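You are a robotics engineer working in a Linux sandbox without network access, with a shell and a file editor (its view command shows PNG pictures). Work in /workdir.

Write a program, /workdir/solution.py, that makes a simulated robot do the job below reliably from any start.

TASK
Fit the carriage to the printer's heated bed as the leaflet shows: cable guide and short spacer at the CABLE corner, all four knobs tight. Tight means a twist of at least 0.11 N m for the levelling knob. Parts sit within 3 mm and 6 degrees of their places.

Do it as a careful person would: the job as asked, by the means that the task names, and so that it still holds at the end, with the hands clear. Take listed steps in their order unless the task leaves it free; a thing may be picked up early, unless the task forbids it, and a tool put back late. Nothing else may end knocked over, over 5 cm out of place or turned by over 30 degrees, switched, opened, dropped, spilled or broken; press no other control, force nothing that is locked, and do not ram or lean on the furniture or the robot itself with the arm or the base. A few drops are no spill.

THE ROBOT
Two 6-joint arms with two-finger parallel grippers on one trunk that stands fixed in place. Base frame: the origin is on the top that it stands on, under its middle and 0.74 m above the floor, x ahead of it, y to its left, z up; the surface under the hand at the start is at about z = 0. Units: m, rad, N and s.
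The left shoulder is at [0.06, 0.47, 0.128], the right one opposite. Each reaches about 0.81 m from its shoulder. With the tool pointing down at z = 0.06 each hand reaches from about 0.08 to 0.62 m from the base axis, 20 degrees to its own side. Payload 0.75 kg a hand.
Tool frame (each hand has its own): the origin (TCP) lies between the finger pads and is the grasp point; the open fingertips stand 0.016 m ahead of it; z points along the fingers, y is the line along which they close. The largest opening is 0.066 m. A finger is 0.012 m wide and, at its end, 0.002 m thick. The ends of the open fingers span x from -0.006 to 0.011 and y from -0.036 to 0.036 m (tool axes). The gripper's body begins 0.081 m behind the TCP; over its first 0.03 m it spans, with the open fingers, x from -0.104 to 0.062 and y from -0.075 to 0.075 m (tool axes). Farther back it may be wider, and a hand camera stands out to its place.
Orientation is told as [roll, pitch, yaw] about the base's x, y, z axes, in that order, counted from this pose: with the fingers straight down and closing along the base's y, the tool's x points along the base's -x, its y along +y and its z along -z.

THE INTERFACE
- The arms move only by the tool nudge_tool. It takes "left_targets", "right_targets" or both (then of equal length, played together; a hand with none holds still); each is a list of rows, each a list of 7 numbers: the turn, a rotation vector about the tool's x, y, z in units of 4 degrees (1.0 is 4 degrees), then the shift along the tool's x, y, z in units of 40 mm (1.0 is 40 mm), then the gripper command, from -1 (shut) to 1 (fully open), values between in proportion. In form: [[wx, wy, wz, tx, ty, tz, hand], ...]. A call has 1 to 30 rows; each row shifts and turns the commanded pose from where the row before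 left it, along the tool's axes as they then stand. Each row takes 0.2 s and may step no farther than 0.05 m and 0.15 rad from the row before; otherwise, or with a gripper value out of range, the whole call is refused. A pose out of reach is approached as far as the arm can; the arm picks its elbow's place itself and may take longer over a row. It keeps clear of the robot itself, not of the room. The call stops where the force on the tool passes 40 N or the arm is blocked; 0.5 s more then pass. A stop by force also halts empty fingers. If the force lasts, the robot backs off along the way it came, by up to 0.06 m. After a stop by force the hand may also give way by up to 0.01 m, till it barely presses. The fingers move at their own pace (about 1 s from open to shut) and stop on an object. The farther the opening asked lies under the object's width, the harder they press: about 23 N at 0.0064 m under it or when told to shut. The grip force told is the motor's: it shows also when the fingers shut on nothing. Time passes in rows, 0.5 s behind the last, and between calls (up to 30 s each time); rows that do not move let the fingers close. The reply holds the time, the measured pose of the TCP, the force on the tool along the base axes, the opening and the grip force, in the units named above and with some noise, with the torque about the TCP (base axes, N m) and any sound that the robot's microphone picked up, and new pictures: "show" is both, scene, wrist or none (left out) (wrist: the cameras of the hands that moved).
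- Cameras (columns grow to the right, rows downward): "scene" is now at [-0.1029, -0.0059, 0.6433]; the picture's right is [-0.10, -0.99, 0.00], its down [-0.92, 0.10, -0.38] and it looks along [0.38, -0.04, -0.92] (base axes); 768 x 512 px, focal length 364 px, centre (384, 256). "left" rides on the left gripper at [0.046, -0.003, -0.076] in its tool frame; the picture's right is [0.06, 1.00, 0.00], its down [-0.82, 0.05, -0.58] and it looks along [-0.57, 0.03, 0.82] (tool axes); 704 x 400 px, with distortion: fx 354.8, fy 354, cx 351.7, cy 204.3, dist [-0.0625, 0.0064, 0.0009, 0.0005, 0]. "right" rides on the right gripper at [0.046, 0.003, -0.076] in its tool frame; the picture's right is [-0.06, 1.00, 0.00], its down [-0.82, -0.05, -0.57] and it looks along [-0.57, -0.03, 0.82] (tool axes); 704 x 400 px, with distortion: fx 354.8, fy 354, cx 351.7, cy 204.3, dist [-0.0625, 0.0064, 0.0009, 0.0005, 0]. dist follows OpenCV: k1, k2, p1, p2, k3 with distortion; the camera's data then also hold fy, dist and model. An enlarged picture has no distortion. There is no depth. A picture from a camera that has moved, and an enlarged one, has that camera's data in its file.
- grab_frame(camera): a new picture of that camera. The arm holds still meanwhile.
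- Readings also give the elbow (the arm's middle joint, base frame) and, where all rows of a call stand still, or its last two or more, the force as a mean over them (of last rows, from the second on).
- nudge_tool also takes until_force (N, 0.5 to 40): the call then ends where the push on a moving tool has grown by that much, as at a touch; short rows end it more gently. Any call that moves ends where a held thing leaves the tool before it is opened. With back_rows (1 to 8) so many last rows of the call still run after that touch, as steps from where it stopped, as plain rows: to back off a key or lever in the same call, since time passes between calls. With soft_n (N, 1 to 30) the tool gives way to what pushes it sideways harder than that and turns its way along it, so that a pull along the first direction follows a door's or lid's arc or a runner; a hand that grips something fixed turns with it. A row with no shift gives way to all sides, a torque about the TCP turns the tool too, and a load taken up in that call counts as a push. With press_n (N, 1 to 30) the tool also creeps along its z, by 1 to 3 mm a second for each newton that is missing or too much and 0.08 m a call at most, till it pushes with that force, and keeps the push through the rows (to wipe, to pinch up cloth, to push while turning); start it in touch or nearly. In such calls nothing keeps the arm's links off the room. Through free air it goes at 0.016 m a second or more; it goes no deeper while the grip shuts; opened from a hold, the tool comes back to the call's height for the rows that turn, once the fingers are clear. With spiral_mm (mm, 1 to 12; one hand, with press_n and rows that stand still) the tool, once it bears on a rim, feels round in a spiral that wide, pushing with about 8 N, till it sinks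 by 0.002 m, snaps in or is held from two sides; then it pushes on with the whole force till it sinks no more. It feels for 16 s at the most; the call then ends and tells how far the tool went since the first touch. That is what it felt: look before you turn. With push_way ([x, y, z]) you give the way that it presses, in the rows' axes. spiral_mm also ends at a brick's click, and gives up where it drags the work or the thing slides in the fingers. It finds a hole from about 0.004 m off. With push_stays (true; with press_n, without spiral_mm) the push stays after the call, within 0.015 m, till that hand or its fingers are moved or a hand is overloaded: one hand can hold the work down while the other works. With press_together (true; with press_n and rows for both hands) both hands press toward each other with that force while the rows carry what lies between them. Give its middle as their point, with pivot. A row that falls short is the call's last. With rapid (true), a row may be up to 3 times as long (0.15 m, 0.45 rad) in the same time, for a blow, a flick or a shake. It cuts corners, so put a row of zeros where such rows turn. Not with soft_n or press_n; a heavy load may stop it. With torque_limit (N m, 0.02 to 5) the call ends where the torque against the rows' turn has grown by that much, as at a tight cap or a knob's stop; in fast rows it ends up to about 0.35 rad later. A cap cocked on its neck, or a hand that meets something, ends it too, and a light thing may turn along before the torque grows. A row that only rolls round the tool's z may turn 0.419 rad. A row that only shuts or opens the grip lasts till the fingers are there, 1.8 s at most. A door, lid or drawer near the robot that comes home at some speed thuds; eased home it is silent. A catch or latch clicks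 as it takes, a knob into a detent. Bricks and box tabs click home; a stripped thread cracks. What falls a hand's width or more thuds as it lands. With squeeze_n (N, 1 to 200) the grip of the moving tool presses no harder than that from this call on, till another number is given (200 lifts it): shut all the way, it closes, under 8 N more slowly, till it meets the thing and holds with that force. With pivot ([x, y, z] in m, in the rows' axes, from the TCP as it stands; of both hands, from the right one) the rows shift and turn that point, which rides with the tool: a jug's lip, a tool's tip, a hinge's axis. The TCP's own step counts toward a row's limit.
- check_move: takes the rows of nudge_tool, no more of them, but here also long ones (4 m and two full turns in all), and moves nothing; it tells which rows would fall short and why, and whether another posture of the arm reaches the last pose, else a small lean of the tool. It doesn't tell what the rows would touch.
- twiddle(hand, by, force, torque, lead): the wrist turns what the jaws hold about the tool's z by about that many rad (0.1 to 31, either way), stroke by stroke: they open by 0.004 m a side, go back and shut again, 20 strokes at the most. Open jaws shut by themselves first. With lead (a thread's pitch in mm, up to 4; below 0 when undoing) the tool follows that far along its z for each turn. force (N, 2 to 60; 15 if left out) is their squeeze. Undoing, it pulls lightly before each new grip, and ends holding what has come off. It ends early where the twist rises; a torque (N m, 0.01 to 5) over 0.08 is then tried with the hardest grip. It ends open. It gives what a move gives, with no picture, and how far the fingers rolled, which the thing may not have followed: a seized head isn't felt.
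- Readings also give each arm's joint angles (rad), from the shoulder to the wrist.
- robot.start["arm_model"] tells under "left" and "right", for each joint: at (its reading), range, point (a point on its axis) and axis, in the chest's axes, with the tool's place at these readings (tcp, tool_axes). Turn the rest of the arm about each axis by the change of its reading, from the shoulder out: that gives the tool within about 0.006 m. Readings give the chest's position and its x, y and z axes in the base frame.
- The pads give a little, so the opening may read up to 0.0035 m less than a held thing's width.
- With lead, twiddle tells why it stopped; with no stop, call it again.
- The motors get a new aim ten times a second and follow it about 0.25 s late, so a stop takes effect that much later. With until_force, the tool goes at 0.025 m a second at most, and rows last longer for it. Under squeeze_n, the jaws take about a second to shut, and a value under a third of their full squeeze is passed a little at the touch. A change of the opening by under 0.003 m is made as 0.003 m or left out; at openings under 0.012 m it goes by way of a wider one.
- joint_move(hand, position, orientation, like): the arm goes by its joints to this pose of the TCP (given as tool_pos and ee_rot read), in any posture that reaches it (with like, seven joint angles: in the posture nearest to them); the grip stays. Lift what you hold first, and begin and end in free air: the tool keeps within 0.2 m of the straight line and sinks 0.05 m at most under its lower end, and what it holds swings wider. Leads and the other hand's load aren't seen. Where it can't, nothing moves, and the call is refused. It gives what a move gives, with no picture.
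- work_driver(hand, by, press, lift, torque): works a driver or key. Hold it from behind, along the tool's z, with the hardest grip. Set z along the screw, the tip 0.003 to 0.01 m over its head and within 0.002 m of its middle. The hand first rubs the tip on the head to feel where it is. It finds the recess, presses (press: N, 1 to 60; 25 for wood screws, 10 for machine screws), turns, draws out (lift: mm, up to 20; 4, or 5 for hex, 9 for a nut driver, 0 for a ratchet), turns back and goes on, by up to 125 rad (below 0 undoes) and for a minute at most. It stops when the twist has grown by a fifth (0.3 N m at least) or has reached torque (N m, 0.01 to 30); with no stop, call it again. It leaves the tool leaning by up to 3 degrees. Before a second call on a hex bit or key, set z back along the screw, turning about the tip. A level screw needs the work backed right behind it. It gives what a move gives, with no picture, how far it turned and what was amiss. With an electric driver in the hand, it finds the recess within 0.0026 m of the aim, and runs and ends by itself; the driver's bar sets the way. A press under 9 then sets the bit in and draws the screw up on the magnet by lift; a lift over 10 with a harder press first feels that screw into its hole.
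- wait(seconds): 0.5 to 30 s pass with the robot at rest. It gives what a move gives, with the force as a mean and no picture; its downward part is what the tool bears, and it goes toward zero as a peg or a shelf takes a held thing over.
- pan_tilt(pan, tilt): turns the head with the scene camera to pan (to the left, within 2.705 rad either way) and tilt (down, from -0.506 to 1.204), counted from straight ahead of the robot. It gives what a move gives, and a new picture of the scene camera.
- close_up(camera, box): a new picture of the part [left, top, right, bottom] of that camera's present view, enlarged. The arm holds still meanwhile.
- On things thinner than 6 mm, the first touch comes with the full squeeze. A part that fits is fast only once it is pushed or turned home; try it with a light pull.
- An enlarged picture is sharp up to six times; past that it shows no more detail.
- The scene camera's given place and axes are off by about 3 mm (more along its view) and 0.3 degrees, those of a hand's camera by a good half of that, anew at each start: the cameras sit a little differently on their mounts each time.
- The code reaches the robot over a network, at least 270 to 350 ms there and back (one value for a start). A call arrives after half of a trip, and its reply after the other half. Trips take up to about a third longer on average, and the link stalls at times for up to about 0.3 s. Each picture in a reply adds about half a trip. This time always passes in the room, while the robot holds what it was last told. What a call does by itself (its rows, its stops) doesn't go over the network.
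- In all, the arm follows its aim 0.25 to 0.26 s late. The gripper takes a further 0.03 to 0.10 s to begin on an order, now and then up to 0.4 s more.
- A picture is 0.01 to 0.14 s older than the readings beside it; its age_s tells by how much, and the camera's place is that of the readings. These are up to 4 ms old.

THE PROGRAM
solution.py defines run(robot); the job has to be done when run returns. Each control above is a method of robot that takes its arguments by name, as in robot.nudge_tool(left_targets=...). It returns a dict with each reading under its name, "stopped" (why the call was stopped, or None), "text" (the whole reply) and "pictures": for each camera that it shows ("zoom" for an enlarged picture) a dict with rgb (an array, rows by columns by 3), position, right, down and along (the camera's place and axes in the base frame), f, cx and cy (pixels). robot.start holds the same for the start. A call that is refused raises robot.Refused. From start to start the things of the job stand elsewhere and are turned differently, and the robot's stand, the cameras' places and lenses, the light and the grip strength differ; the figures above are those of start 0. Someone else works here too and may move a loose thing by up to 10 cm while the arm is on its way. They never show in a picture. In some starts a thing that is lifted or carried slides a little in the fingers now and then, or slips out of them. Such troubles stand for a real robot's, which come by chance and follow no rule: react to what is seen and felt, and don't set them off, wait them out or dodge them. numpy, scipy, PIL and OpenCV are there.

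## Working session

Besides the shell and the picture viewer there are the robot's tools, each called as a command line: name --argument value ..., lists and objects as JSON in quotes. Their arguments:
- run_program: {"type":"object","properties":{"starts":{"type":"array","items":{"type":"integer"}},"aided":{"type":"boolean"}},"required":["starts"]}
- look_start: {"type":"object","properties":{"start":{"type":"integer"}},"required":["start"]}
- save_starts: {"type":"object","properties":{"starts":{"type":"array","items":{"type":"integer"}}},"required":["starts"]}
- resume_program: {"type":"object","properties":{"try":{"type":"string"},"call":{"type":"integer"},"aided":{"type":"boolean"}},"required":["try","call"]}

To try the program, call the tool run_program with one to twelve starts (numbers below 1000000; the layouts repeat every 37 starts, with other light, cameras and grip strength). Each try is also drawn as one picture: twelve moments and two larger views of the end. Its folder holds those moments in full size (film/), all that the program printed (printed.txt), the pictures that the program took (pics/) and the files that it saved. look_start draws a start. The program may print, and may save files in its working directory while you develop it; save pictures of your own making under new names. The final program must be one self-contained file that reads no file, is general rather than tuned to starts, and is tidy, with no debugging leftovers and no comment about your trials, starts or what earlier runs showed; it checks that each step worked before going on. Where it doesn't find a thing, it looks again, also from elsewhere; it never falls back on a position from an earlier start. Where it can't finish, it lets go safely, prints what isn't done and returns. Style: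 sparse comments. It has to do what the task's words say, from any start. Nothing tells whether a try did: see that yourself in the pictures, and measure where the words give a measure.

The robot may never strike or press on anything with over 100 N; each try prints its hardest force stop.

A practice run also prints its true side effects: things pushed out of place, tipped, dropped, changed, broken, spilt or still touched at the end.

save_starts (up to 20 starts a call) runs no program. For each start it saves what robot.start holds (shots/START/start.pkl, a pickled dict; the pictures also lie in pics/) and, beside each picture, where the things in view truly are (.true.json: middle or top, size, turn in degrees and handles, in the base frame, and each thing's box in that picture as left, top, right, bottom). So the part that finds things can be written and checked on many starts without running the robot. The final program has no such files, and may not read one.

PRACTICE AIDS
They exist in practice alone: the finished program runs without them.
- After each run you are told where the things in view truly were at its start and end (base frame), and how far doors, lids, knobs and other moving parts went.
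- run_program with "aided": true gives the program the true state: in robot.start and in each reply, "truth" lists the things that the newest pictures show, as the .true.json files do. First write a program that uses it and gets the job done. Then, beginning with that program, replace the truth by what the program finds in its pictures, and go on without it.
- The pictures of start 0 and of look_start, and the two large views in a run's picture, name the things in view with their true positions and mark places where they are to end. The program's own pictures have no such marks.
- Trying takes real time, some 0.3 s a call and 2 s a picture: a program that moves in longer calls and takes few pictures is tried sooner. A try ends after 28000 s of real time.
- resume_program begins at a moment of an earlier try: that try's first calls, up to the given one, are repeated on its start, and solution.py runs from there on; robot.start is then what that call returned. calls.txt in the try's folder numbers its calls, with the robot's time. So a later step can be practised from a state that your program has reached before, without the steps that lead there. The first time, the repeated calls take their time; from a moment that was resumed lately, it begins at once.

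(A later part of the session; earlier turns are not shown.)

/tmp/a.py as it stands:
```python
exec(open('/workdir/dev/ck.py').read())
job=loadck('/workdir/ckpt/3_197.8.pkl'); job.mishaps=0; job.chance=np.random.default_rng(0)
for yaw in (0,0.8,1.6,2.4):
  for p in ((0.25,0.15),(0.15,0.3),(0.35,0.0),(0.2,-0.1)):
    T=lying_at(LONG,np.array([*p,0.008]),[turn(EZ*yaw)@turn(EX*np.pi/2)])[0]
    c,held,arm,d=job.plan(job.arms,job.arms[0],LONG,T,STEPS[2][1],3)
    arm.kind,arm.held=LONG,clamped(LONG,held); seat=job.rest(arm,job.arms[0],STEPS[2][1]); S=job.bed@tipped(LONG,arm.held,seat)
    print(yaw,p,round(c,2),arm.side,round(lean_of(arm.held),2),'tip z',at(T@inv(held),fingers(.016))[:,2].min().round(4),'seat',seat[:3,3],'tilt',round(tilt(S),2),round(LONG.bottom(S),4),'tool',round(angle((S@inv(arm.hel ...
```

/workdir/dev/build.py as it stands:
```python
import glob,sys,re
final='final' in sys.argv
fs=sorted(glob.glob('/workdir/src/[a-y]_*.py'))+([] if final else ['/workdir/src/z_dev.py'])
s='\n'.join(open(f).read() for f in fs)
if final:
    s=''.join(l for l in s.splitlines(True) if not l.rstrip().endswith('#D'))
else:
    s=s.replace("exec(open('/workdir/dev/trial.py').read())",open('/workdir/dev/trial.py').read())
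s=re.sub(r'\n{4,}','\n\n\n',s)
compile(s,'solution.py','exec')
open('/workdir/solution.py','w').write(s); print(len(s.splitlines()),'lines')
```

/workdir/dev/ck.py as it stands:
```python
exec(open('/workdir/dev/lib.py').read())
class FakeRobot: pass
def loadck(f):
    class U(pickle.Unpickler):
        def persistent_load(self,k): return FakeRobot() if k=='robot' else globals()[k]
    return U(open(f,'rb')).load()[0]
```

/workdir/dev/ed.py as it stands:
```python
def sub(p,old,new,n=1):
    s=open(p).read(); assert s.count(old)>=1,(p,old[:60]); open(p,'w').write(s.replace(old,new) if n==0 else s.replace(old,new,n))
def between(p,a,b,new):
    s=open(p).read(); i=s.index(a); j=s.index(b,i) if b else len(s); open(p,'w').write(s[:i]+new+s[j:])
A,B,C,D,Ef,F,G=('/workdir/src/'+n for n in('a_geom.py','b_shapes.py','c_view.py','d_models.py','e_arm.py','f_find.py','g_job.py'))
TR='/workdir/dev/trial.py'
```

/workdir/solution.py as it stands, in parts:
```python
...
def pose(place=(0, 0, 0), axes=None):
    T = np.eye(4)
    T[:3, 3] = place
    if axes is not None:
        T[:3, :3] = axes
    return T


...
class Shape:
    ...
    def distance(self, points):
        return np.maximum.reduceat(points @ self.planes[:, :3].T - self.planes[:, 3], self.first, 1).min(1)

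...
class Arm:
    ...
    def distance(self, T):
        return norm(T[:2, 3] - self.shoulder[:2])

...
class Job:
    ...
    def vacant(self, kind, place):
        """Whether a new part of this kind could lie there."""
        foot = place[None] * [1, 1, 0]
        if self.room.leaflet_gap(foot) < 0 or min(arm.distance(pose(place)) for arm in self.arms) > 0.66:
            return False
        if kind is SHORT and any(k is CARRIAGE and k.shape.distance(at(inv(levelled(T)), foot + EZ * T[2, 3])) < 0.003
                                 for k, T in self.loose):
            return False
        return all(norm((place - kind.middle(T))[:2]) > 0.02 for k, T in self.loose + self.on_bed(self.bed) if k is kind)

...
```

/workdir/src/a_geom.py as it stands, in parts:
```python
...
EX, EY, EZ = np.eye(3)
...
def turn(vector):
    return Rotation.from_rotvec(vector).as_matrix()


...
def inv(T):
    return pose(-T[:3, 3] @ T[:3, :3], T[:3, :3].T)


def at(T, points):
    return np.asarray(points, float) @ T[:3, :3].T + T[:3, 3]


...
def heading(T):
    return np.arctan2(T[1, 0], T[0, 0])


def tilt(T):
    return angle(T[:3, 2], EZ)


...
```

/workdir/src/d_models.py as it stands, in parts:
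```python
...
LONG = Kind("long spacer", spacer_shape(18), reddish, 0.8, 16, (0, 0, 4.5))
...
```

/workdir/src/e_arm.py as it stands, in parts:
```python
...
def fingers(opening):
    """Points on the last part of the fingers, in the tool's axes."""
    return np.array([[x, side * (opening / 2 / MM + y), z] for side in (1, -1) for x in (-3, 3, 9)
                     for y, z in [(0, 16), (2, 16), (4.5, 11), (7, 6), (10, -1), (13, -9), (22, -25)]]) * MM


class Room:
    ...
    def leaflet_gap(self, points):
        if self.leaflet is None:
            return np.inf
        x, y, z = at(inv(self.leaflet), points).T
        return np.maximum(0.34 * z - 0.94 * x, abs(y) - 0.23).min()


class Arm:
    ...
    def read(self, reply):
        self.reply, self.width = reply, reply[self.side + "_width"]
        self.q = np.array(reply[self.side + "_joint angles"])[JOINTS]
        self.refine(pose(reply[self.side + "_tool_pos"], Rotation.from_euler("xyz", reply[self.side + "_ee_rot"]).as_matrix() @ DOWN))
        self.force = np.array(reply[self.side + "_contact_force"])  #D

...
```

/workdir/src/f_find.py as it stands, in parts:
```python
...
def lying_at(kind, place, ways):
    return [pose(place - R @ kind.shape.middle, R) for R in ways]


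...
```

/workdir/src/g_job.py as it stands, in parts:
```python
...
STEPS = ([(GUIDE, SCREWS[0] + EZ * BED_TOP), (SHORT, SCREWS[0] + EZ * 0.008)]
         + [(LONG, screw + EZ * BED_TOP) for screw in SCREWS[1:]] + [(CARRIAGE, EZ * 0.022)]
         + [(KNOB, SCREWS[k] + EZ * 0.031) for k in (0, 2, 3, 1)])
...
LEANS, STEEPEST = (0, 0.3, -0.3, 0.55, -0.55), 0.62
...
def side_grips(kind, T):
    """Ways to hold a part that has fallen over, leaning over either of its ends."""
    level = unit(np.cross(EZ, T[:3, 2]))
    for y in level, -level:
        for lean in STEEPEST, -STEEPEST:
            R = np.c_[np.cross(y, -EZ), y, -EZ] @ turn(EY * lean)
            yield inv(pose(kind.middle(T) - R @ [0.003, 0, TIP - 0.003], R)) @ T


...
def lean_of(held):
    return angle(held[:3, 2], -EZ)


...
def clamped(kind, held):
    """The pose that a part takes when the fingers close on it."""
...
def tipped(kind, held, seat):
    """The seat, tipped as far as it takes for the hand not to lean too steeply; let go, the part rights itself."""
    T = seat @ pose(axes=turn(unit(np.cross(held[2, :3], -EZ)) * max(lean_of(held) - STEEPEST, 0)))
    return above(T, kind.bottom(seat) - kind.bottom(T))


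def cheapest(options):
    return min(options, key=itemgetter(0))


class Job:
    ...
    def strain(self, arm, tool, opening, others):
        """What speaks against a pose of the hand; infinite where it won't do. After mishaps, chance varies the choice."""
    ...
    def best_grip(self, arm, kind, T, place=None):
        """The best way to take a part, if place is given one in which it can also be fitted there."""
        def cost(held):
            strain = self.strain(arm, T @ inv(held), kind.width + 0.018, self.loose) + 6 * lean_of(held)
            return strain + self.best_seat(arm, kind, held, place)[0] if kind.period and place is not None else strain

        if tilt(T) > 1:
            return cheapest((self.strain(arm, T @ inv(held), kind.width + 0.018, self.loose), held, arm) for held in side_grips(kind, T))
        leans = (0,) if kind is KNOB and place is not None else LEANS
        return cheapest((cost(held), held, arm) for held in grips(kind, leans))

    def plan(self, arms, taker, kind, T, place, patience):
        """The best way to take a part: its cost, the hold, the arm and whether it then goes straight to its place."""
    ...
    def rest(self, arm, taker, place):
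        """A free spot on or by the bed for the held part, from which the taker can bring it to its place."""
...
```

```bash
cd /workdir && cat src/e_arm.py src/d_models.py
```

```text
# ---------------------------------------------------------------- the arms

JOINTS = [0, 1, 3, 4, 5, 6]
FULL_OPENING = 0.066
CARRY = 0.09  # height of the TCP on the way
ROLL_LIMIT = 2.9
SLACK = np.radians([1.5, 1, 1.2, 4, 2.5, 4])  # how far the joints' readings may be off
SAG = np.array([0, -18, -12, 0, 8, 0]) * MM  # how far the aim must lead each joint against the arm's weight
DRAG = np.array([2, 20, 8, 4, 6, 3]) * MM  # and against its friction
HAND = np.array([[x, y, z] for z in (-70, -115) for x, y in [(-35, -75), (0, -76), (35, -75), (38, -38), (62, -12), (62, 12),
                 (38, 38), (35, 75), (0, 76), (-35, 75), (-38, 38), (-38, -38)]]
                + [[x, y, -85] for x in (-70, -104) for y in (-30, 0, 30)]) * MM


def fingers(opening):
    """Points on the last part of the fingers, in the tool's axes."""
    return np.array([[x, side * (opening / 2 / MM + y), z] for side in (1, -1) for x in (-3, 3, 9)
                     for y, z in [(0, 16), (2, 16), (4.5, 11), (7, 6), (10, -1), (13, -9), (22, -25)]]) * MM


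class Room:
    """What the hands must keep off: the head's leaning pole, the arms' feet and the leaflet's stand."""

    def __init__(self):
        self.posts = [(np.array([0.025, 0.0]), np.array([-0.25, 0.0]), 0.04)]
        self.leaflet = None

    def post_gap(self, points):
        return min(norm(points[:, :2] - foot - lean * points[:, 2:]).min() - radius for foot, lean, radius in self.posts)

    def leaflet_gap(self, points):
        if self.leaflet is None:
            return np.inf
        x, y, z = at(inv(self.leaflet), points).T
        return np.maximum(0.34 * z - 0.94 * x, abs(y) - 0.23).min()


class Arm:
    """One arm. Joint readings plus a bias give the true pose; the aim is what the motors were last told."""

    def __init__(self, robot, side, room):
        self.robot, self.side, self.room = robot, side, room
        model, chest = robot.start["arm_model"][side], np.array(robot.start["chest position"])
        self.home, self.limits = np.array(model["at"])[JOINTS], np.array(model["range"])[JOINTS]
        self.points, self.axes = np.array(model["point"])[JOINTS] + chest, unit(np.array(model["axis"])[JOINTS])
        self.rest = pose(model["tcp"] + chest, turn(turn_of(np.transpose(model["tool_axes"]))))
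        self.limits[2, 0] = 0.2
        self.limits[5] = -ROLL_LIMIT, ROLL_LIMIT
        self.shoulder = self.points[1]
        self.outward = np.sign(self.shoulder[1])
        self.clockwise = np.sign(self.axes[5] @ self.rest[:3, 2])
        room.posts.append((self.shoulder[:2], np.zeros(2), 0.095))
        self.bias, self.trim = np.zeros(6), np.zeros(6)
        self.read(robot.start)
        self.aim, self.opening, self.parked = self.q, FULL_OPENING, False
        self.lens = View(robot.start["pictures"][side])
        self.mount = inv(self.tool()) @ self.lens.pose
        self.calibrated, self.kind, self.held, self.source = False, None, None, None

    def chain(self, q):
        T, axes, points = np.eye(4), [], []
        for axis, point, change in zip(self.axes, self.points, q - self.home):
            axes.append(T[:3, :3] @ axis)
            points.append(at(T, point))
            R = cv2.Rodrigues(axis * change)[0]
            T = T @ pose(point - R @ point, R)
        T = T @ self.rest
        return T, np.c_[np.cross(axes, T[:3, 3] - points), axes].T

    def tool(self, q=None):
        return self.chain((self.q if q is None else q) + self.bias)[0]

    def distance(self, T):
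        return norm(T[:2, 3] - self.shoulder[:2])

    def solve(self, T, q=None):
        """The joint readings at which the tool truly stands at T, or None."""
        if q is None:
            swivel = np.arctan2(*(T[:3, 3] - self.shoulder)[1::-1])
            roll = wrap(heading(T @ pose(axes=DOWN)) - swivel)
            q = np.array([swivel * np.sign(self.axes[0, 2]), 0.3, 1.6, 0, 1.25, roll * np.sign(self.axes[5, 2])])
        for _ in range(15):
            now, J = self.chain(q + self.bias)
            error = np.r_[T[:3, 3] - now[:3, 3], cv2.Rodrigues(T[:3, :3] @ now[:3, :3].T)[0][:, 0]]
            if abs(error).max() < 2e-5:
                return q
            step = np.linalg.solve(J.T @ J + 1e-7 * np.eye(6), J.T @ error)
            q = np.clip(q + step / max(1, abs(step).max() / 0.5), *self.limits.T)
        return None

    def gap(self, q):
        """How near the hand comes to anything, truly or as the robot believes."""
        points = np.vstack([HAND, fingers(self.opening)[::7]])
        if self.held is not None:
            points = np.vstack([points, at(self.held, self.kind.shape.hull[::5])])
        true, believed = at(self.tool(q), points), at(self.chain(q)[0], HAND)
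        return min(self.room.leaflet_gap(true), self.room.post_gap(np.vstack([true[:len(HAND)], believed])))

    def read(self, reply):
        self.reply, self.width = reply, reply[self.side + "_width"]
        self.q = np.array(reply[self.side + "_joint angles"])[JOINTS]
        self.refine(pose(reply[self.side + "_tool_pos"], Rotation.from_euler("xyz", reply[self.side + "_ee_rot"]).as_matrix() @ DOWN))
        self.force = np.array(reply[self.side + "_contact_force"])  #D

    def refine(self, told):
        T, J = self.chain(self.q)
        finer = np.r_[told[:3, 3] - T[:3, 3], turn_of(told[:3, :3] @ T[:3, :3].T)]
        self.q = self.q + np.linalg.solve(J.T @ J + 1e-4 * np.eye(6), J.T @ finer)

    def sync(self):
        """Makes the aim known again, after a call that the robot ended by itself."""
        aim = self.q + SAG
        T = self.chain(aim)[0]
        with suppress(self.robot.Refused):
            self.read(self.robot.joint_move(hand=self.side, position=T[:3, 3].tolist(), like=np.insert(aim, 2, 0).tolist(),
                                            orientation=Rotation.from_matrix(T[:3, :3] @ DOWN).as_euler("xyz").tolist()))
            self.aim = aim

    def steps(self, start, goal):
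        """The fewest turns and shifts of the tool, each fit for a row, that lead from one aim to another."""
        if np.allclose(goal[:5], start[:5], atol=1e-9, rtol=0):
            count = int(abs(goal - start)[5] / 0.4) + 1
            return [np.r_[np.zeros(5), (goal - start)[5] * self.clockwise / count]] * count
        for count in range(int(abs(goal - start).max() / 0.2) + 1, 200):
            poses = [self.chain(q)[0] for q in np.linspace(start, goal, count + 1)]
            steps = np.array([twist_of(inv(a) @ b) for a, b in zip(poses, poses[1:])])
            if norm(steps[:, :3]).max() < 0.045 and norm(steps[:, 3:]).max() < 0.14:
                break
        return steps

    def play(self, path, **options):
        """Moves the aim through these joint angles; False if the robot stopped on the way."""
        grip = min(2 * self.opening / FULL_OPENING - 1, 1)
        rows = [np.r_[step[3:] / np.radians(4), step[:3] / 0.04, grip].tolist()
                for start, goal in zip([self.aim, *path], path) for step in self.steps(start, goal)]
        self.parked = False
        for first in range(0, len(rows), 30):
            self.read(self.robot.nudge_tool(**{self.side + "_targets": rows[first:first + 30]}, **options))
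            if self.reply["stopped"] or first + 30 >= len(rows) and abs(path[-1] - self.q)[:5].max() > 0.09:
                note(f"   STOPPED {self.reply['stopped']} :: lead {(path[-1] - self.q) * 1e3}", 1)  #D
                self.aim = self.q
                if "torque_limit" not in options:
                    self.sync()
                return False
        self.aim = path[-1] if path else self.aim
        note_reply(self)  #D
        return True

    def follow(self, path):
        return self.play([b + SAG + DRAG * np.clip((b - a) / 0.002, -1, 1) for a, b in zip(path, path[1:])])

    def grip(self, opening, **options):
        if opening != self.opening:
            self.opening = opening
            self.play([self.aim], **options)

    def line(self, T, start=None, step=0.015):
        """Joint angles along a straight way to T, as far as the arm reaches."""
        q = self.q if start is None else start
        origin = self.tool(q)
        way = twist_of(inv(origin) @ T)
        path = [q]
        for share in np.linspace(0, 1, int(np.ceil(max(norm(way[:3]) / step, norm(way[3:]) / 0.1) - 0.01)) + 1)[1:]:
            q = self.solve(nudged(origin, way * share), q)
            if q is None:
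                break
            path.append(q)
        return path

    def raised(self, q, height):
        T = self.tool(q)
        return self.line(above(T, max(height - T[2, 3], 0)), q, 0.015)

    def sweep(self, stops):
        """An eased way through these joint angles, and how near it comes to anything."""
        path = []
        for a, b in zip(stops, stops[1:]):
            length = max(norm(self.tool(a)[:3, 3] - self.tool(b)[:3, 3]) / 0.03, abs(b - a).max() / 0.11)
            s = np.linspace(0, 1, int(length) + 2)[1:]
            path += [a + (b - a) * share for share in s - 0.4 * np.sin(2 * np.pi * s) / (2 * np.pi)]
        path = [self.raised(q, min(self.tool(stops[0])[2, 3], self.tool(stops[-1])[2, 3]))[-1] for q in path]
        return path, min(self.gap(q) for q in path)

    def travel(self, T, height=CARRY):
        """Goes up, across and down to this pose."""
        goal = self.solve(T)
        if goal is None:
            raise Trouble(f"the {self.side} arm does not reach there")
        up, down = self.raised(self.q, height), self.raised(goal, height)[::-1]
        path, gap = self.sweep([up[-1], down[0]])
        if gap < min(0.025, self.gap(up[-1]), self.gap(down[0])) - 0.003:
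            hub = self.solve(pose((0.22, 0.2 * self.outward, max(height, 0.11)), DOWN))
            detour = self.sweep([up[-1], np.r_[hub[:5], up[-1][5]], np.r_[hub[:5], down[0][5]], down[0]])
            note(f"   detour {gap:.3f} -> {detour[1]:.3f}", 1)  #D
            path = detour[0] if detour[1] > gap else path
        if min(map(self.gap, path + down)) < min(0, self.gap(up[-1])) - 0.004:
            raise Trouble(f"the {self.side} arm has no clear way")
        if not self.follow(up + path + down[1:]):
            self.shift(EZ * 0.04)
            raise Trouble(f"the {self.side} arm is blocked on its way")

    def shift(self, way, step=0.005):
        return self.follow(self.line(pose(way) @ self.tool(), step=step))

    def park(self):
        if not self.parked:
            self.travel(pose((0.27, 0.48 * self.outward, 0.2), DOWN), 0.12)
            self.parked = True

    def check_load(self):
        if self.kind and self.width < self.kind.width - 0.007:
            name, self.kind, self.held = self.kind.name, None, None
            raise Trouble(f"the {name} is not in the fingers")

    def settle(self, T, point, tolerance, twist=0.03, tries=6):
        """Brings a point of the tool to its place over the table, always easing in from one side against the friction."""
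        goal = self.solve(T, self.q)
        if goal is None:
            raise Trouble(f"the {self.side} arm does not reach there")
        sinking = np.linalg.solve(self.chain(goal + self.bias)[1], np.r_[-EZ, 0, 0, 0])
        away = np.array([0.02, 0.07, 0.03, 0.04, 0.03, 0.03])
        away[[2, 4]] *= np.where(sinking[[2, 4]] < 0, -1, 1)
        for attempt in range(tries):
            aim = goal + SAG + DRAG * np.sign(away) + self.trim
            moved = self.play([aim - away * share for share in (0.6, 1, 1, 0.6, 0.35, 0.2, 0.1, 0.03, 0, 0)])
            miss = at(self.tool(), point) - at(T, point)
            if not moved or miss[2] > (0.006 if attempt > 1 else 0.012):
                self.trim = np.zeros(6)
                self.shift(EZ * 0.03)
                raise Trouble(f"something is under the {self.side} hand")
            self.check_load()
            spin = turn_of(self.tool()[:3, :3] @ T[:3, :3].T)
            note(f"   settle {attempt} miss {miss * 1e3} spin {np.degrees(spin)} dq {(goal - self.q) * 1e3} trim {self.trim * 1e3} sg {np.sign(away)}", 2)  #D
            self.trim = np.clip(self.trim + (goal - self.q) * (0.8 if attempt == 0 and norm(miss) > 0.003 else 0.45), -0.03, 0.03)
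            if norm(miss[:2]) < tolerance and abs(miss[2]) < 0.002 and abs(spin[2]) < twist:
                break

    def slide(self, way, push=0.006):
        """Shifts the settled tool step by step until it trails by push; returns by how much it fell short."""
        origin, lead, length = self.tool(), self.aim - self.q, norm(way)
        path, told, went = [self.q], 0, 0
        while length - went > 0.001 and told - went < push:
            told += min(length - went, 0.009, push + 0.004 - (told - went))
            path = self.line(pose(unit(way) * told) @ origin, path[-1], 0.003)
            moved = self.play([q + lead for q in path[1:] + path[-1:]])
            went = (self.tool()[:3, 3] - origin[:3, 3]) @ unit(way)
            note(f"   slide {length * 1e3:.1f} told {told * 1e3:.1f} went {(self.tool()[:3, 3] - origin[:3, 3]) * 1e3} F {self.force}", 2)  #D
            if not moved:
                break
        return length - went

    def reaches(self, T):
        q = self.solve(T)
        return q is not None and self.gap(q) > 0.008

    def nearest(self, T):
        """The pose, drawn toward the shoulder as far as the arm's length asks."""
        inward = unit((self.shoulder - T[:3, 3]) * [1, 1, 0])
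        poses = (pose(inward * way) @ T for way in np.arange(0, 0.05, 0.006))
        return next((near for near in poses if self.solve(near) is not None), T)

    def stroke(self, q):
        """A clockwise roll of the wrist, three quarters of a turn if there is room, as its first and last angle."""
        rolls = np.linspace(-2.8, 2.8, 57) * self.clockwise
        runs = [list(run) for free, run in groupby(rolls, lambda roll: self.gap(np.r_[q[:5], roll]) > 0.008) if free]
        widest = max(runs, key=len, default=[0])
        spare = max(len(widest) - 48, 0)
        return widest[spare // 2:][0], widest[spare // 2:][:48][-1]

    def roll(self, to, step=0.39, rests=0, **options):
        rolls = np.linspace(self.aim[5], to, int(abs(to - self.aim[5]) / step) + 2)
        return self.play([np.r_[self.aim[:5], roll] for roll in [*rolls[1:], *[to] * rests]], **options)

    def twist(self):
        """The torque that the tool meets against a clockwise roll."""
        return -np.dot(self.reply[self.side + "_moment"], self.chain(self.q)[0][:3, 2])

    def look(self, point=None, span=400):
        """A picture from the hand: whole, or so many pixels wide about a point in the tool's axes."""
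        if point is None:
            reply = self.robot.grab_frame(camera=self.side)
        else:
            reply = close_up(self.robot, self.side, self.lens, at(inv(self.mount), point), span)
        view = View(next(iter(reply["pictures"].values())))
        view.pose = self.tool() @ self.mount
        hide_fingers(view, self.mount, self.width)
        return view


def close_up(robot, camera, whole, point, span):
    size = np.minimum(whole.size * span / whole.size[0], whole.size)
    corner = np.clip(whole.pixel(point) - size / 2, 0, whole.size - size)
    return robot.close_up(camera=camera, box=[int(v) for v in (*corner, *(corner + size))])

# ---------------------------------------------------------------- the things of the job

class Kind:
    """A kind of part: its shape, its colour, the merit of a sure find, how it is gripped, and the face whose edges are fitted."""

    def __init__(self, name, shape, tint, sure, width, grip, face=None, period=0):
        self.name, self.shape, self.tint, self.sure, self.face = name, shape, tint, sure, face or shape
        self.width, self.grip, self.period = width * MM, np.array(grip) * MM, period

    def middle(self, T):
        return at(T, self.shape.middle)

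    def bottom(self, T):
        return at(T, self.shape.hull)[:, 2].min()


def spacer_shape(height):
    solids = [disc(7.3, 0, 0.6, top=8), disc(8, 0.6, height - 0.9), disc(8, height - 0.9, height, top=7.3)]
    return Shape(solids, [circle(3.2, height), circle(2.4, height - 1.1)])


def carriage_shape():
    solids, rims = [box(-35.9, 35.9, -51.8, 51.8, 0, 4), box(-8.8, 8.8, -21.4, 21.4, 2, 19.5)], [box(-9.1, 9.1, -21.8, 21.8, 4, 4)[0]]
    for i, j in CORNERS:
        arm = np.array([[21.3, 51.8], [35.9, 34.7], [79.5, 69.3], [70.3, 80.9]]) * [i, j]
        wheel = dict(x=22.6 * i, y=39.1 * j, sides=24)
        solids += [slab(arm[::i * j], 0, 4), disc(9, 0, 4, 75 * i, 75 * j, sides=24),
                   disc(11.9, 10, 14, **wheel), disc(11.9, 14, 17.1, top=9, **wheel)]
        rims += [circle(3.5, 4, 75 * i, 75 * j), circle(3.5, 18.9, 22.6 * i, 39.1 * j)]
    return Shape(solids, rims, 2.5)


CORNERS = [(-1, 1), (1, 1), (1, -1), (-1, -1)]  # in the bed's axes, the CABLE corner first
SCREWS = [np.array([i, j, 0]) * 0.075 for i, j in CORNERS]
BED_TOP, SCREW_TIP = 0.004, 0.038
STRIPE = 0.005335
BED = Shape([box(-100, 100, -100, 100, 0, 4)], step=50)
FITTINGS = Shape([box(-56, -30, 83, 102, 0, 14)] + [disc(3, 4, 39, 75 * i, 75 * j, sides=6) for i, j in CORNERS], step=50)
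GUIDE = Kind("cable guide", Shape([disc(9, 0.1, 3.7), box(-8.9, 8.9, 5.1, 27, 0.1, 3.7), box(-8.9, 8.9, 25.7, 39.9, -3.9, 3.7),
                                   box(-8.9, -6.2, 14.2, 39.9, 3, 14.8), box(6.2, 8.9, 14.2, 39.9, 3, 14.8)], [circle(2.3, 3.6)]),
             teal, 0.62, 18, (0, 21, 3), period=2 * np.pi)
SHORT = Kind("short spacer", spacer_shape(14), cool, 0.76, 16, (0, 0, 3.5))
LONG = Kind("long spacer", spacer_shape(18), reddish, 0.8, 16, (0, 0, 4.5))
CARRIAGE = Kind("carriage", carriage_shape(), cool, 0.75, 18, (0, 0, 7.5), period=np.pi)
KNOB = Kind("knob", Shape([disc(19.6, 5.5, 14, top=19), disc(8, 0, 6)]), reddish, 0.85, 40, (0, 0, 4),
            Shape([disc(18.8, 13.9, 14, sides=48)], [circle(2.05, 13.3), circle(2.8, 14)], 2.5))
SPACERS = SHORT, LONG


def on_bed(x, y, outward):
    outward = np.broadcast_to(outward, (len(x), 3))
    return np.c_[x, y, np.full(len(x), BED_TOP)], np.cross(EZ, outward), outward


def bed_rim():
    along = np.linspace(-0.098, 0.098, 80)
    sides = [[e @ turn(EZ * k * np.pi / 2) for e in on_bed(along, 0 * along + 0.1, EY)] for k in range(4)]
    return [np.vstack(e) for e in zip(*sides)]


def bed_stripes():
    x, y = (g.ravel() for g in np.meshgrid(-0.08765 + STRIPE * np.arange(34), np.linspace(-0.082, 0.082, 25)))
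    plain = ~((abs(x) < 0.05) & (y < -0.052)) & ~((x < -0.045) & (y > 0.04))
    return on_bed(x[plain], y[plain], EX)


def bed_ring():
    out = disc(1, 0, 0, sides=40)[0]
    return on_bed(-0.0752 + 0.01545 * out[:, 0], 0.0752 + 0.01545 * out[:, 1], out)


RIM, STRIPES, RING = bed_rim(), bed_stripes(), bed_ring()
RIMS = [[e[abs(RIM[2][:, k]) > 0.5] for e in RIM] for k in (0, 1)]


def blue(r, g, b):
    return (b - r) / (np.median(r + g + b) / 3 + 20)


def find_stripes(view, T):
    points, uv, normal, scale = across(view, T, *STRIPES)
    period = scale * STRIPE
    if not len(points):
        return np.zeros((0, 8))
    s = np.linspace(-1, 1, 24, endpoint=False) + 1 / 24
    window = np.cos(s * np.pi / 2) ** 2 / 12
    values, free = profiles(view, view.layer(light), uv, normal, s * period[:, None], 3)
    values = values - (values @ window)[:, None] - np.outer(values @ (window * s), s) / (window @ s ** 2)
    wave = values @ (window * np.exp(2j * np.pi * s))
    purity = 2 * abs(wave) ** 2 / (values ** 2 @ window + 1e-9)
    found = uv + normal * (np.angle(wave) / (2 * np.pi) * period)[:, None]
    return np.c_[points, normal, found, purity * (purity > 0.5)][(free.min(1) > 0) & (period > 6)]


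def rim_contrast(view, T):
    inner, outer = (view.pixel(at(T, RIM[0] + side * RIM[2])) for side in (-0.007, 0.007))
    seen = sample(view.free, inner) & sample(view.free, outer)
    return (sample(view.layer(cool), inner) - sample(view.layer(cool), outer)) @ seen / (seen.sum() + 30)


def fit_bed(view, guess, reach, doubt, pivot, load=()):
    """Pose of the loaded bed in the camera's axes, and how well its rim in x and y, stripes, ring and carriage agree."""
    T, free = guess, view.free
    scale = view.f[0] / abs(inv(T)[2, 3])
    finest = max(2.5, 0.7 * MM * scale)
    for span in [s for s in reach * scale * 0.6 ** np.arange(9) if s > 1.3 * finest] + [1.3 * finest, finest, finest]:
        coarse, width = span > 1.3 * finest, max(3, span / 4)
        stripes = ring = carriage = np.zeros((0, 8))
        for kind, seat in load[::-1]:
            if kind is CARRIAGE:
                carriage = find_edges(view, T @ seat, kind.shape.seen_from(inv(T @ seat)[:3, 3])[:3], colour, span, width, 0.05)
                carriage[:, :3] = at(seat, carriage[:, :3])
            view.hide(T @ seat, kind.shape, 6)
        if span < 3 * finest:
            view.hide(T, FITTINGS, 2)
        rims = [find_edges(view, T, rim, cool if coarse else blue, span, width, 0.2 if coarse else 0.08) for rim in RIMS]
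        if not coarse:
            stripes, ring = find_stripes(view, T), find_edges(view, T, RING, light, span, max(3, 2.2 * MM * scale), 0.15, ridge=True)
        sets = rims + [stripes, ring, carriage]
        rows = np.vstack([rows * ([1] * 7 + [trust]) for rows, trust in zip(sets, (1, 1, 0.5, 1, 0.5))])
        rows[:, 7] /= 0.4 + (norm(at(T, rows[:, :3]) - pivot) / 0.115) ** 2
        T, view.free = adjust(view, T, rows, span / (2.5 if coarse else 4), guess, doubt, pivot, len(carriage)), free
    return T, np.array([agreement(view, T, part, finest * 0.5) for part in np.split(rows, np.cumsum([len(s) for s in sets[:-1]]))])


# ---------------------------------------------------------------- the fingers in a hand's camera

TIP = 0.016  # how far the fingertips stand ahead of the TCP


def finger_outline():
    corners = np.array([[12.7, 46.3, -9.3], [8, 33.6, 16], [8, 33, 16], [-1.8, 33, 16], [-8.4, 33, -20.3]]) * MM
    runs = [(np.linspace(a, b, 12)[1:-1], unit(b - a), out)
            for a, b, out in zip(corners[[0, 2, 3]], corners[[1, 3, 4]], [EX, EZ, -EX])]
    half = [np.vstack([np.broadcast_to(run[k], (10, 3)) for run in runs]) for k in range(3)]
    return [np.vstack([e, e * [1, -1, 1]]) for e in half]


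def dark(r, g, b):
    return -np.sqrt(r + g + b) / 10


def fit_mount(view, mount):
    """Where the camera sits on the open hand, from the outline of the fingertips."""
    T = guess = inv(mount)
    for span in (18, 12, 7, 4, 3, 3):
        rows = find_edges(view, T, finger_outline(), dark, span, 3, 0.1)
        T = adjust(view, T, rows, span / 3, guess, (0.003, 0.002), np.zeros(3))
    return inv(T), agreement(view, T, rows, 1)


def hide_fingers(view, mount, width):
    outline = np.array([[10, -0.5, 17.5], [-4, -0.5, 17.5], [-20, -0.5, -55], [-20, 90, -55], [23, 90, -40],
                        [21.5, 24, -40], [10, 2, 17.5]]) * MM + EY * width / 2
    for side in (1, -1):
        dense = np.vstack([np.linspace(a, b, 8) for a, b in zip(outline, np.roll(outline, -1, 0))]) * [1, side, 1]
        cv2.fillPoly(view.free, [np.round(view.pixel(at(inv(mount), dense))).astype(np.int32)], 0)
```

```bash
cd /workdir && cat > /tmp/e.py <<'EOF'
exec(open('/workdir/dev/ed.py').read())
sub(G,"        for lean in STEEPEST, -STEEPEST:\n","        for lean in STEEPEST * np.array([1, -1, 0.7, -0.7, 0]):\n")
sub(G,'''    """Ways to hold a part that has fallen over, leaning over either of its ends."""''','''    """Ways to hold a part that has fallen over; the more the hand leans over one of its ends, the better it can stand it up."""''')
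sub(G,'''            return cheapest((self.strain(arm, T @ inv(held), kind.width + 0.018, self.loose), held, arm) for held in side_grips(kind, T))
''','''            return cheapest((self.strain(arm, T @ inv(held), kind.width + 0.018, self.loose) + 6 - 10 * abs(held[2, 2]), held, arm)
                            for held in side_grips(kind, T))
''')
EOF
python3 /tmp/e.py && python3 dev/build.py && python3 /tmp/a.py 2>&1 | tail -20; cat dev/h1.py
```

```text
1746 lines
0 (0.25, 0.15) 1.86 left 0.95 tip z 0.0021 seat [ 0.    -0.04   0.004] tilt 0.34 0.0041 tool 0.61 0.0091 [ 1.5  0.4  1.8 -0.8  0.9 -1.4]
0 (0.15, 0.3) 2.63 left 1.14 tip z 0.0028 seat [ 0.    -0.078  0.004] tilt 0.51 0.0044 tool 0.63 0.0099 [ 1.1  0.7  1.3  0.6  1.5 -2.2]
Traceback (most recent call last):
  File "/tmp/a.py", line 6, in <module>
    c,held,arm,d=job.plan(job.arms,job.arms[0],LONG,T,STEPS[2][1],3)
                 ~~~~~~~~^^^^^^^^^^^^^^^^^^^^^^^^^^^^^^^^^^^^^^^^^^^
  File "<string>", line 1333, in plan
Trouble: the long spacer is out of reach
exec(open('/workdir/dev/lib.py').read())
import re
def bedof(run,call):
    B=None
    for l in open(f'/workdir/runs/{run}/log.txt'):
        m=re.match(r'\[(\d+) \d+\] bed \[(.*?)\]',l)
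        if m and int(m[1])<=call:
            x=np.array(m[2].split(),float); B=pose([x[0],x[1],0],turn(EZ*x[5]))
    return B
for run in sys.argv[1:]:
    pics,fits=loadrun(run); n=0
    for call,f in sorted(pics.items()):
        p=loadpic(f)
        if p['position'][2]<0.5 or 'zoom' not in f: continue
        B=bedof(run,call)
        if B is None: continue
        n+=1
        if n>9: break
        v=View(p); out=[]
        for k in(GUIDE,SHORT,LONG,KNOB,CARRIAGE):
            if k is CARRIAGE and p['f']<1000: continue
            r=[]
            for g in sightings(v,k,B if p['f']>1000 else None):
                T,m=identify(v,k,g,0.008 if k is CARRIAGE else 0.006)
                if m>0.5: r.append(f"{m:.2f}@{k.middle(T)[0]*100:.0f},{k.middle(T)[1]*100:.0f},{T[2,3]*1e3:.0f}")
            if r: out.append(k.name[:2]+' '+' '.join(r))
        print(run[4:],call,int(p['f']),' | '.join(out))
```

```bash
cd /workdir && cat > /tmp/a.py <<'EOF'
exec(open('/workdir/dev/ck.py').read())
job=loadck('/workdir/ckpt/3_197.8.pkl'); job.mishaps=0; job.chance=np.random.default_rng(0)
print(job.room.leaflet[:3,3], heading(job.room.leaflet), job.bed[:3,3], heading(job.bed))
for yaw in (0,0.8,1.6,2.4):
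  for p in ((0.25,0.15),(0.15,0.3),(0.33,0.0),(0.2,-0.1)):
    T=lying_at(LONG,np.array([*p,0.008]),[turn(EZ*yaw)@turn(EX*np.pi/2)])[0]
    try: c,held,arm,d=job.plan(job.arms,job.arms[0],LONG,T,STEPS[2][1],3)
    except Trouble as e: print(yaw,p,e, job.room.leaflet_gap(T[None,:3,3])); continue
    arm.kind,arm.held=LONG,clamped(LONG,held); seat=job.rest(arm,job.arms[0],STEPS[2][1]); S=job.bed@tipped(LONG,arm.held,seat)
    print(yaw,p,round(c,2),arm.side,round(lean_of(arm.held),2),'tip z',at(T@inv(held),fingers(.016))[:,2].min().round(4),'seat',seat[:3,3],'tilt',round(tilt(S),2)); arm.kind=arm.held=None
EOF
python3 /tmp/a.py 2>&1 | tail -20; python3 dev/h1.py 017_start3 017_start2 017_start7 2>&1 | cut -c1-220
```

```text
[ 0.392 -0.057  0.   ] 0.0 [ 0.247  0.022 -0.   ] -1.6269431456974857
0 (0.25, 0.15) 1.86 left 0.95 tip z 0.0021 seat [ 0.    -0.04   0.004] tilt 0.34
0 (0.15, 0.3) 2.63 left 1.14 tip z 0.0028 seat [ 0.    -0.078  0.004] tilt 0.51
0 (0.33, 0.0) 3.38 left 0.95 tip z 0.0021 seat [ 0.    -0.04   0.004] tilt 0.34
0 (0.2, -0.1) 1.57 left 0.95 tip z 0.0021 seat [ 0.    -0.04   0.004] tilt 0.34
0.8 (0.25, 0.15) 5.44 left 1.14 tip z 0.0028 seat [ 0.    -0.078  0.004] tilt 0.51
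0.8 (0.15, 0.3) 2.63 left 1.14 tip z 0.0028 seat [ 0.    -0.078  0.004] tilt 0.51
0.8 (0.33, 0.0) 2.55 left 0.95 tip z 0.0021 seat [ 0.    -0.04   0.004] tilt 0.34
0.8 (0.2, -0.1) 1.51 left 0.95 tip z 0.0021 seat [ 0.    -0.04   0.004] tilt 0.34
1.6 (0.25, 0.15) 5.1 left 0.95 tip z 0.0021 seat [ 0.    -0.04   0.004] tilt 0.34
1.6 (0.15, 0.3) 2.09 left 0.95 tip z 0.0021 seat [ 0.    -0.04   0.004] tilt 0.34
1.6 (0.33, 0.0) 1.54 right 0.95 tip z 0.0021 seat [ 0.    -0.04   0.004] tilt 0.34
1.6 (0.2, -0.1) 1.56 right 0.95 tip z 0.0021 seat [ 0.    -0.04   0.004] tilt 0.34
2.4 (0.25, 0.15) 2.44 left 0.95 tip z 0.0021 seat [ 0.    -0.04   0.004] tilt 0.34
2.4 (0.15, 0.3) 2.22 left 0.95 tip z 0.0021 seat [ 0.    -0.04   0.004] tilt 0.34
2.4 (0.33, 0.0) 2.64 right 1.14 tip z 0.0028 seat [ 0.    -0.04   0.004] tilt 0.52
2.4 (0.2, -0.1) 1.53 left 0.95 tip z 0.0021 seat [ 0.    -0.04   0.004] tilt 0.34
start3 6 1073 lo 0.97@26,17,5 0.95@24,25,10 | kn 1.06@17,21,19 1.05@28,21,20 1.07@7,23,7
start3 7 1073 ca 0.88@23,-29,4
start3 8 748 ca 0.84@30,35,6 | sh 0.65@46,71,13 0.53@53,17,-1 0.74@24,36,9 | lo 0.97@26,17,4 0.99@24,25,5 0.98@21,32,6 | kn 1.04@7,23,10 1.05@17,21,16 1.04@29,21,10 0.51@-1,23,8
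start3 65 748 ca 0.74@34,10,-1 | sh 0.73@45,71,13 0.75@24,36,10 | lo 0.99@24,25,5 0.98@21,32,6 0.97@26,17,3 | kn 1.04@7,23,11 1.05@17,21,20 1.04@29,21,9
start3 66 1073 ca 0.78@34,10,-4 | lo 0.95@25,17,10 0.95@24,25,8 | kn 1.06@17,21,19 1.04@29,21,11 1.07@7,23,10
start3 67 748 sh 0.72@24,36,6 | lo 0.98@24,25,4 0.98@26,17,9 0.98@21,32,4 | kn 1.01@-2,22,16 1.04@7,23,14 1.05@17,21,18 0.73@28,22,14
start3 68 748 ca 0.77@34,10,-3 | sh 0.66@1,-4,18 0.73@24,36,8 | lo 0.99@24,25,7 0.99@26,17,9 1.00@21,32,5 0.70@51,-31,24 | kn 1.03@7,23,15 1.05@17,21,13 1.04@29,21,10 0.52@55,-5,12
start3 69 748 ca 0.81@34,10,-1 | lo 0.70@52,-32,14 0.60@55,-33,10 | kn 0.54@55,-4,13
start3 70 748 ca 0.64@34,10,4 0.59@69,-1,15 | sh 0.76@24,36,11 0.62@45,72,14 0.61@45,71,15 | lo 0.97@26,17,8 0.99@24,25,9 0.98@22,32,1 | kn 1.05@17,21,15 1.04@29,21,11 0.59@55,-5,5
start2 6 955 lo 0.96@23,15,6 0.98@23,24,6 0.96@20,19,5 | kn 1.07@16,13,14 1.07@31,20,15 1.07@15,23,15 0.94@4,20,8
start2 7 955 kn 0.53@43,-57,5 0.51@44,-45,11 0.61@45,-40,10 0.52@45,-36,11
start2 8 666 ca 0.87@30,29,3 | sh 0.79@19,29,4 0.66@46,71,15 | lo 0.93@20,19,5 0.93@23,15,5 0.92@23,24,9 | kn 1.04@4,20,10 1.06@15,23,13 1.06@16,13,11 1.06@31,20,13 0.59@57,-6,6
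start7 6 1025 sh 0.85@50,-16,9 0.83@50,-11,12 | lo 0.97@30,10,6 0.99@28,19,5 0.97@28,24,9 | kn 1.06@16,13,13 1.07@21,22,10 1.06@34,17,11 | ca 1.00@27,-31,6
start7 7 1030 sh 0.51@26,-4,9 | kn 0.69@48,-57,10 0.67@48,-53,10 | ca 0.97@27,-31,7
start7 8 717 ca 0.86@38,35,-6 | sh 0.94@23,31,8 0.70@47,72,13 0.63@49,-11,14 | lo 1.00@28,19,5 0.99@28,24,4 0.96@30,10,5 | kn 1.02@16,13,10 1.05@12,29,11 1.06@21,22,12 1.05@34,17,11
start7 79 1025 ca 0.63@37,4,3 | sh 0.77@50,-16,11 0.83@50,-11,12 | lo 0.98@30,10,6 0.99@28,19,7 0.97@28,24,9 | kn 1.05@16,13,16 1.06@34,17,12 1.07@21,21,12 | ca 1.00@27,-31,6
start7 80 1030 kn 0.59@48,-56,7 0.61@48,-54,12 | ca 0.97@27,-31,8
start7 81 717 ca 0.55@37,4,3 | sh 0.91@28,29,9 0.73@48,74,18 0.91@54,-3,14 0.60@49,-11,15 | lo 0.99@28,19,5 1.00@28,24,5 0.92@30,10,5 | kn 0.98@16,13,13 1.06@12,29,11 1.06@21,22,11 1.05@34,17,9
```

```bash
cd /workdir && cat > /tmp/e.py <<'EOF'
exec(open('/workdir/dev/ed.py').read())
sub(G,"        if self.room.leaflet_gap(foot) < 0 or min(arm.distance(pose(place)) for arm in self.arms) > 0.66:\n","        if self.room.leaflet_gap(foot) < 0 or abs(place[1]) > 0.6 or min(arm.distance(pose(place)) for arm in self.arms) > 0.66:\n")
EOF
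python3 /tmp/e.py && python3 dev/build.py && python3 -m pyflakes solution.py | head; mkdir -p ckpt_017 && mv ckpt/* ckpt_017/; df -h /workdir | tail -1; du -sh runs; free -m | head -2
```

```text
1746 lines
/dev/vda        252G  6.4G   75G   8% /
1.9G	runs
               total        used        free      shared  buff/cache   available
Mem:            3984         330        3263          13         632        3654
python3.13: No module named pyflakes
```

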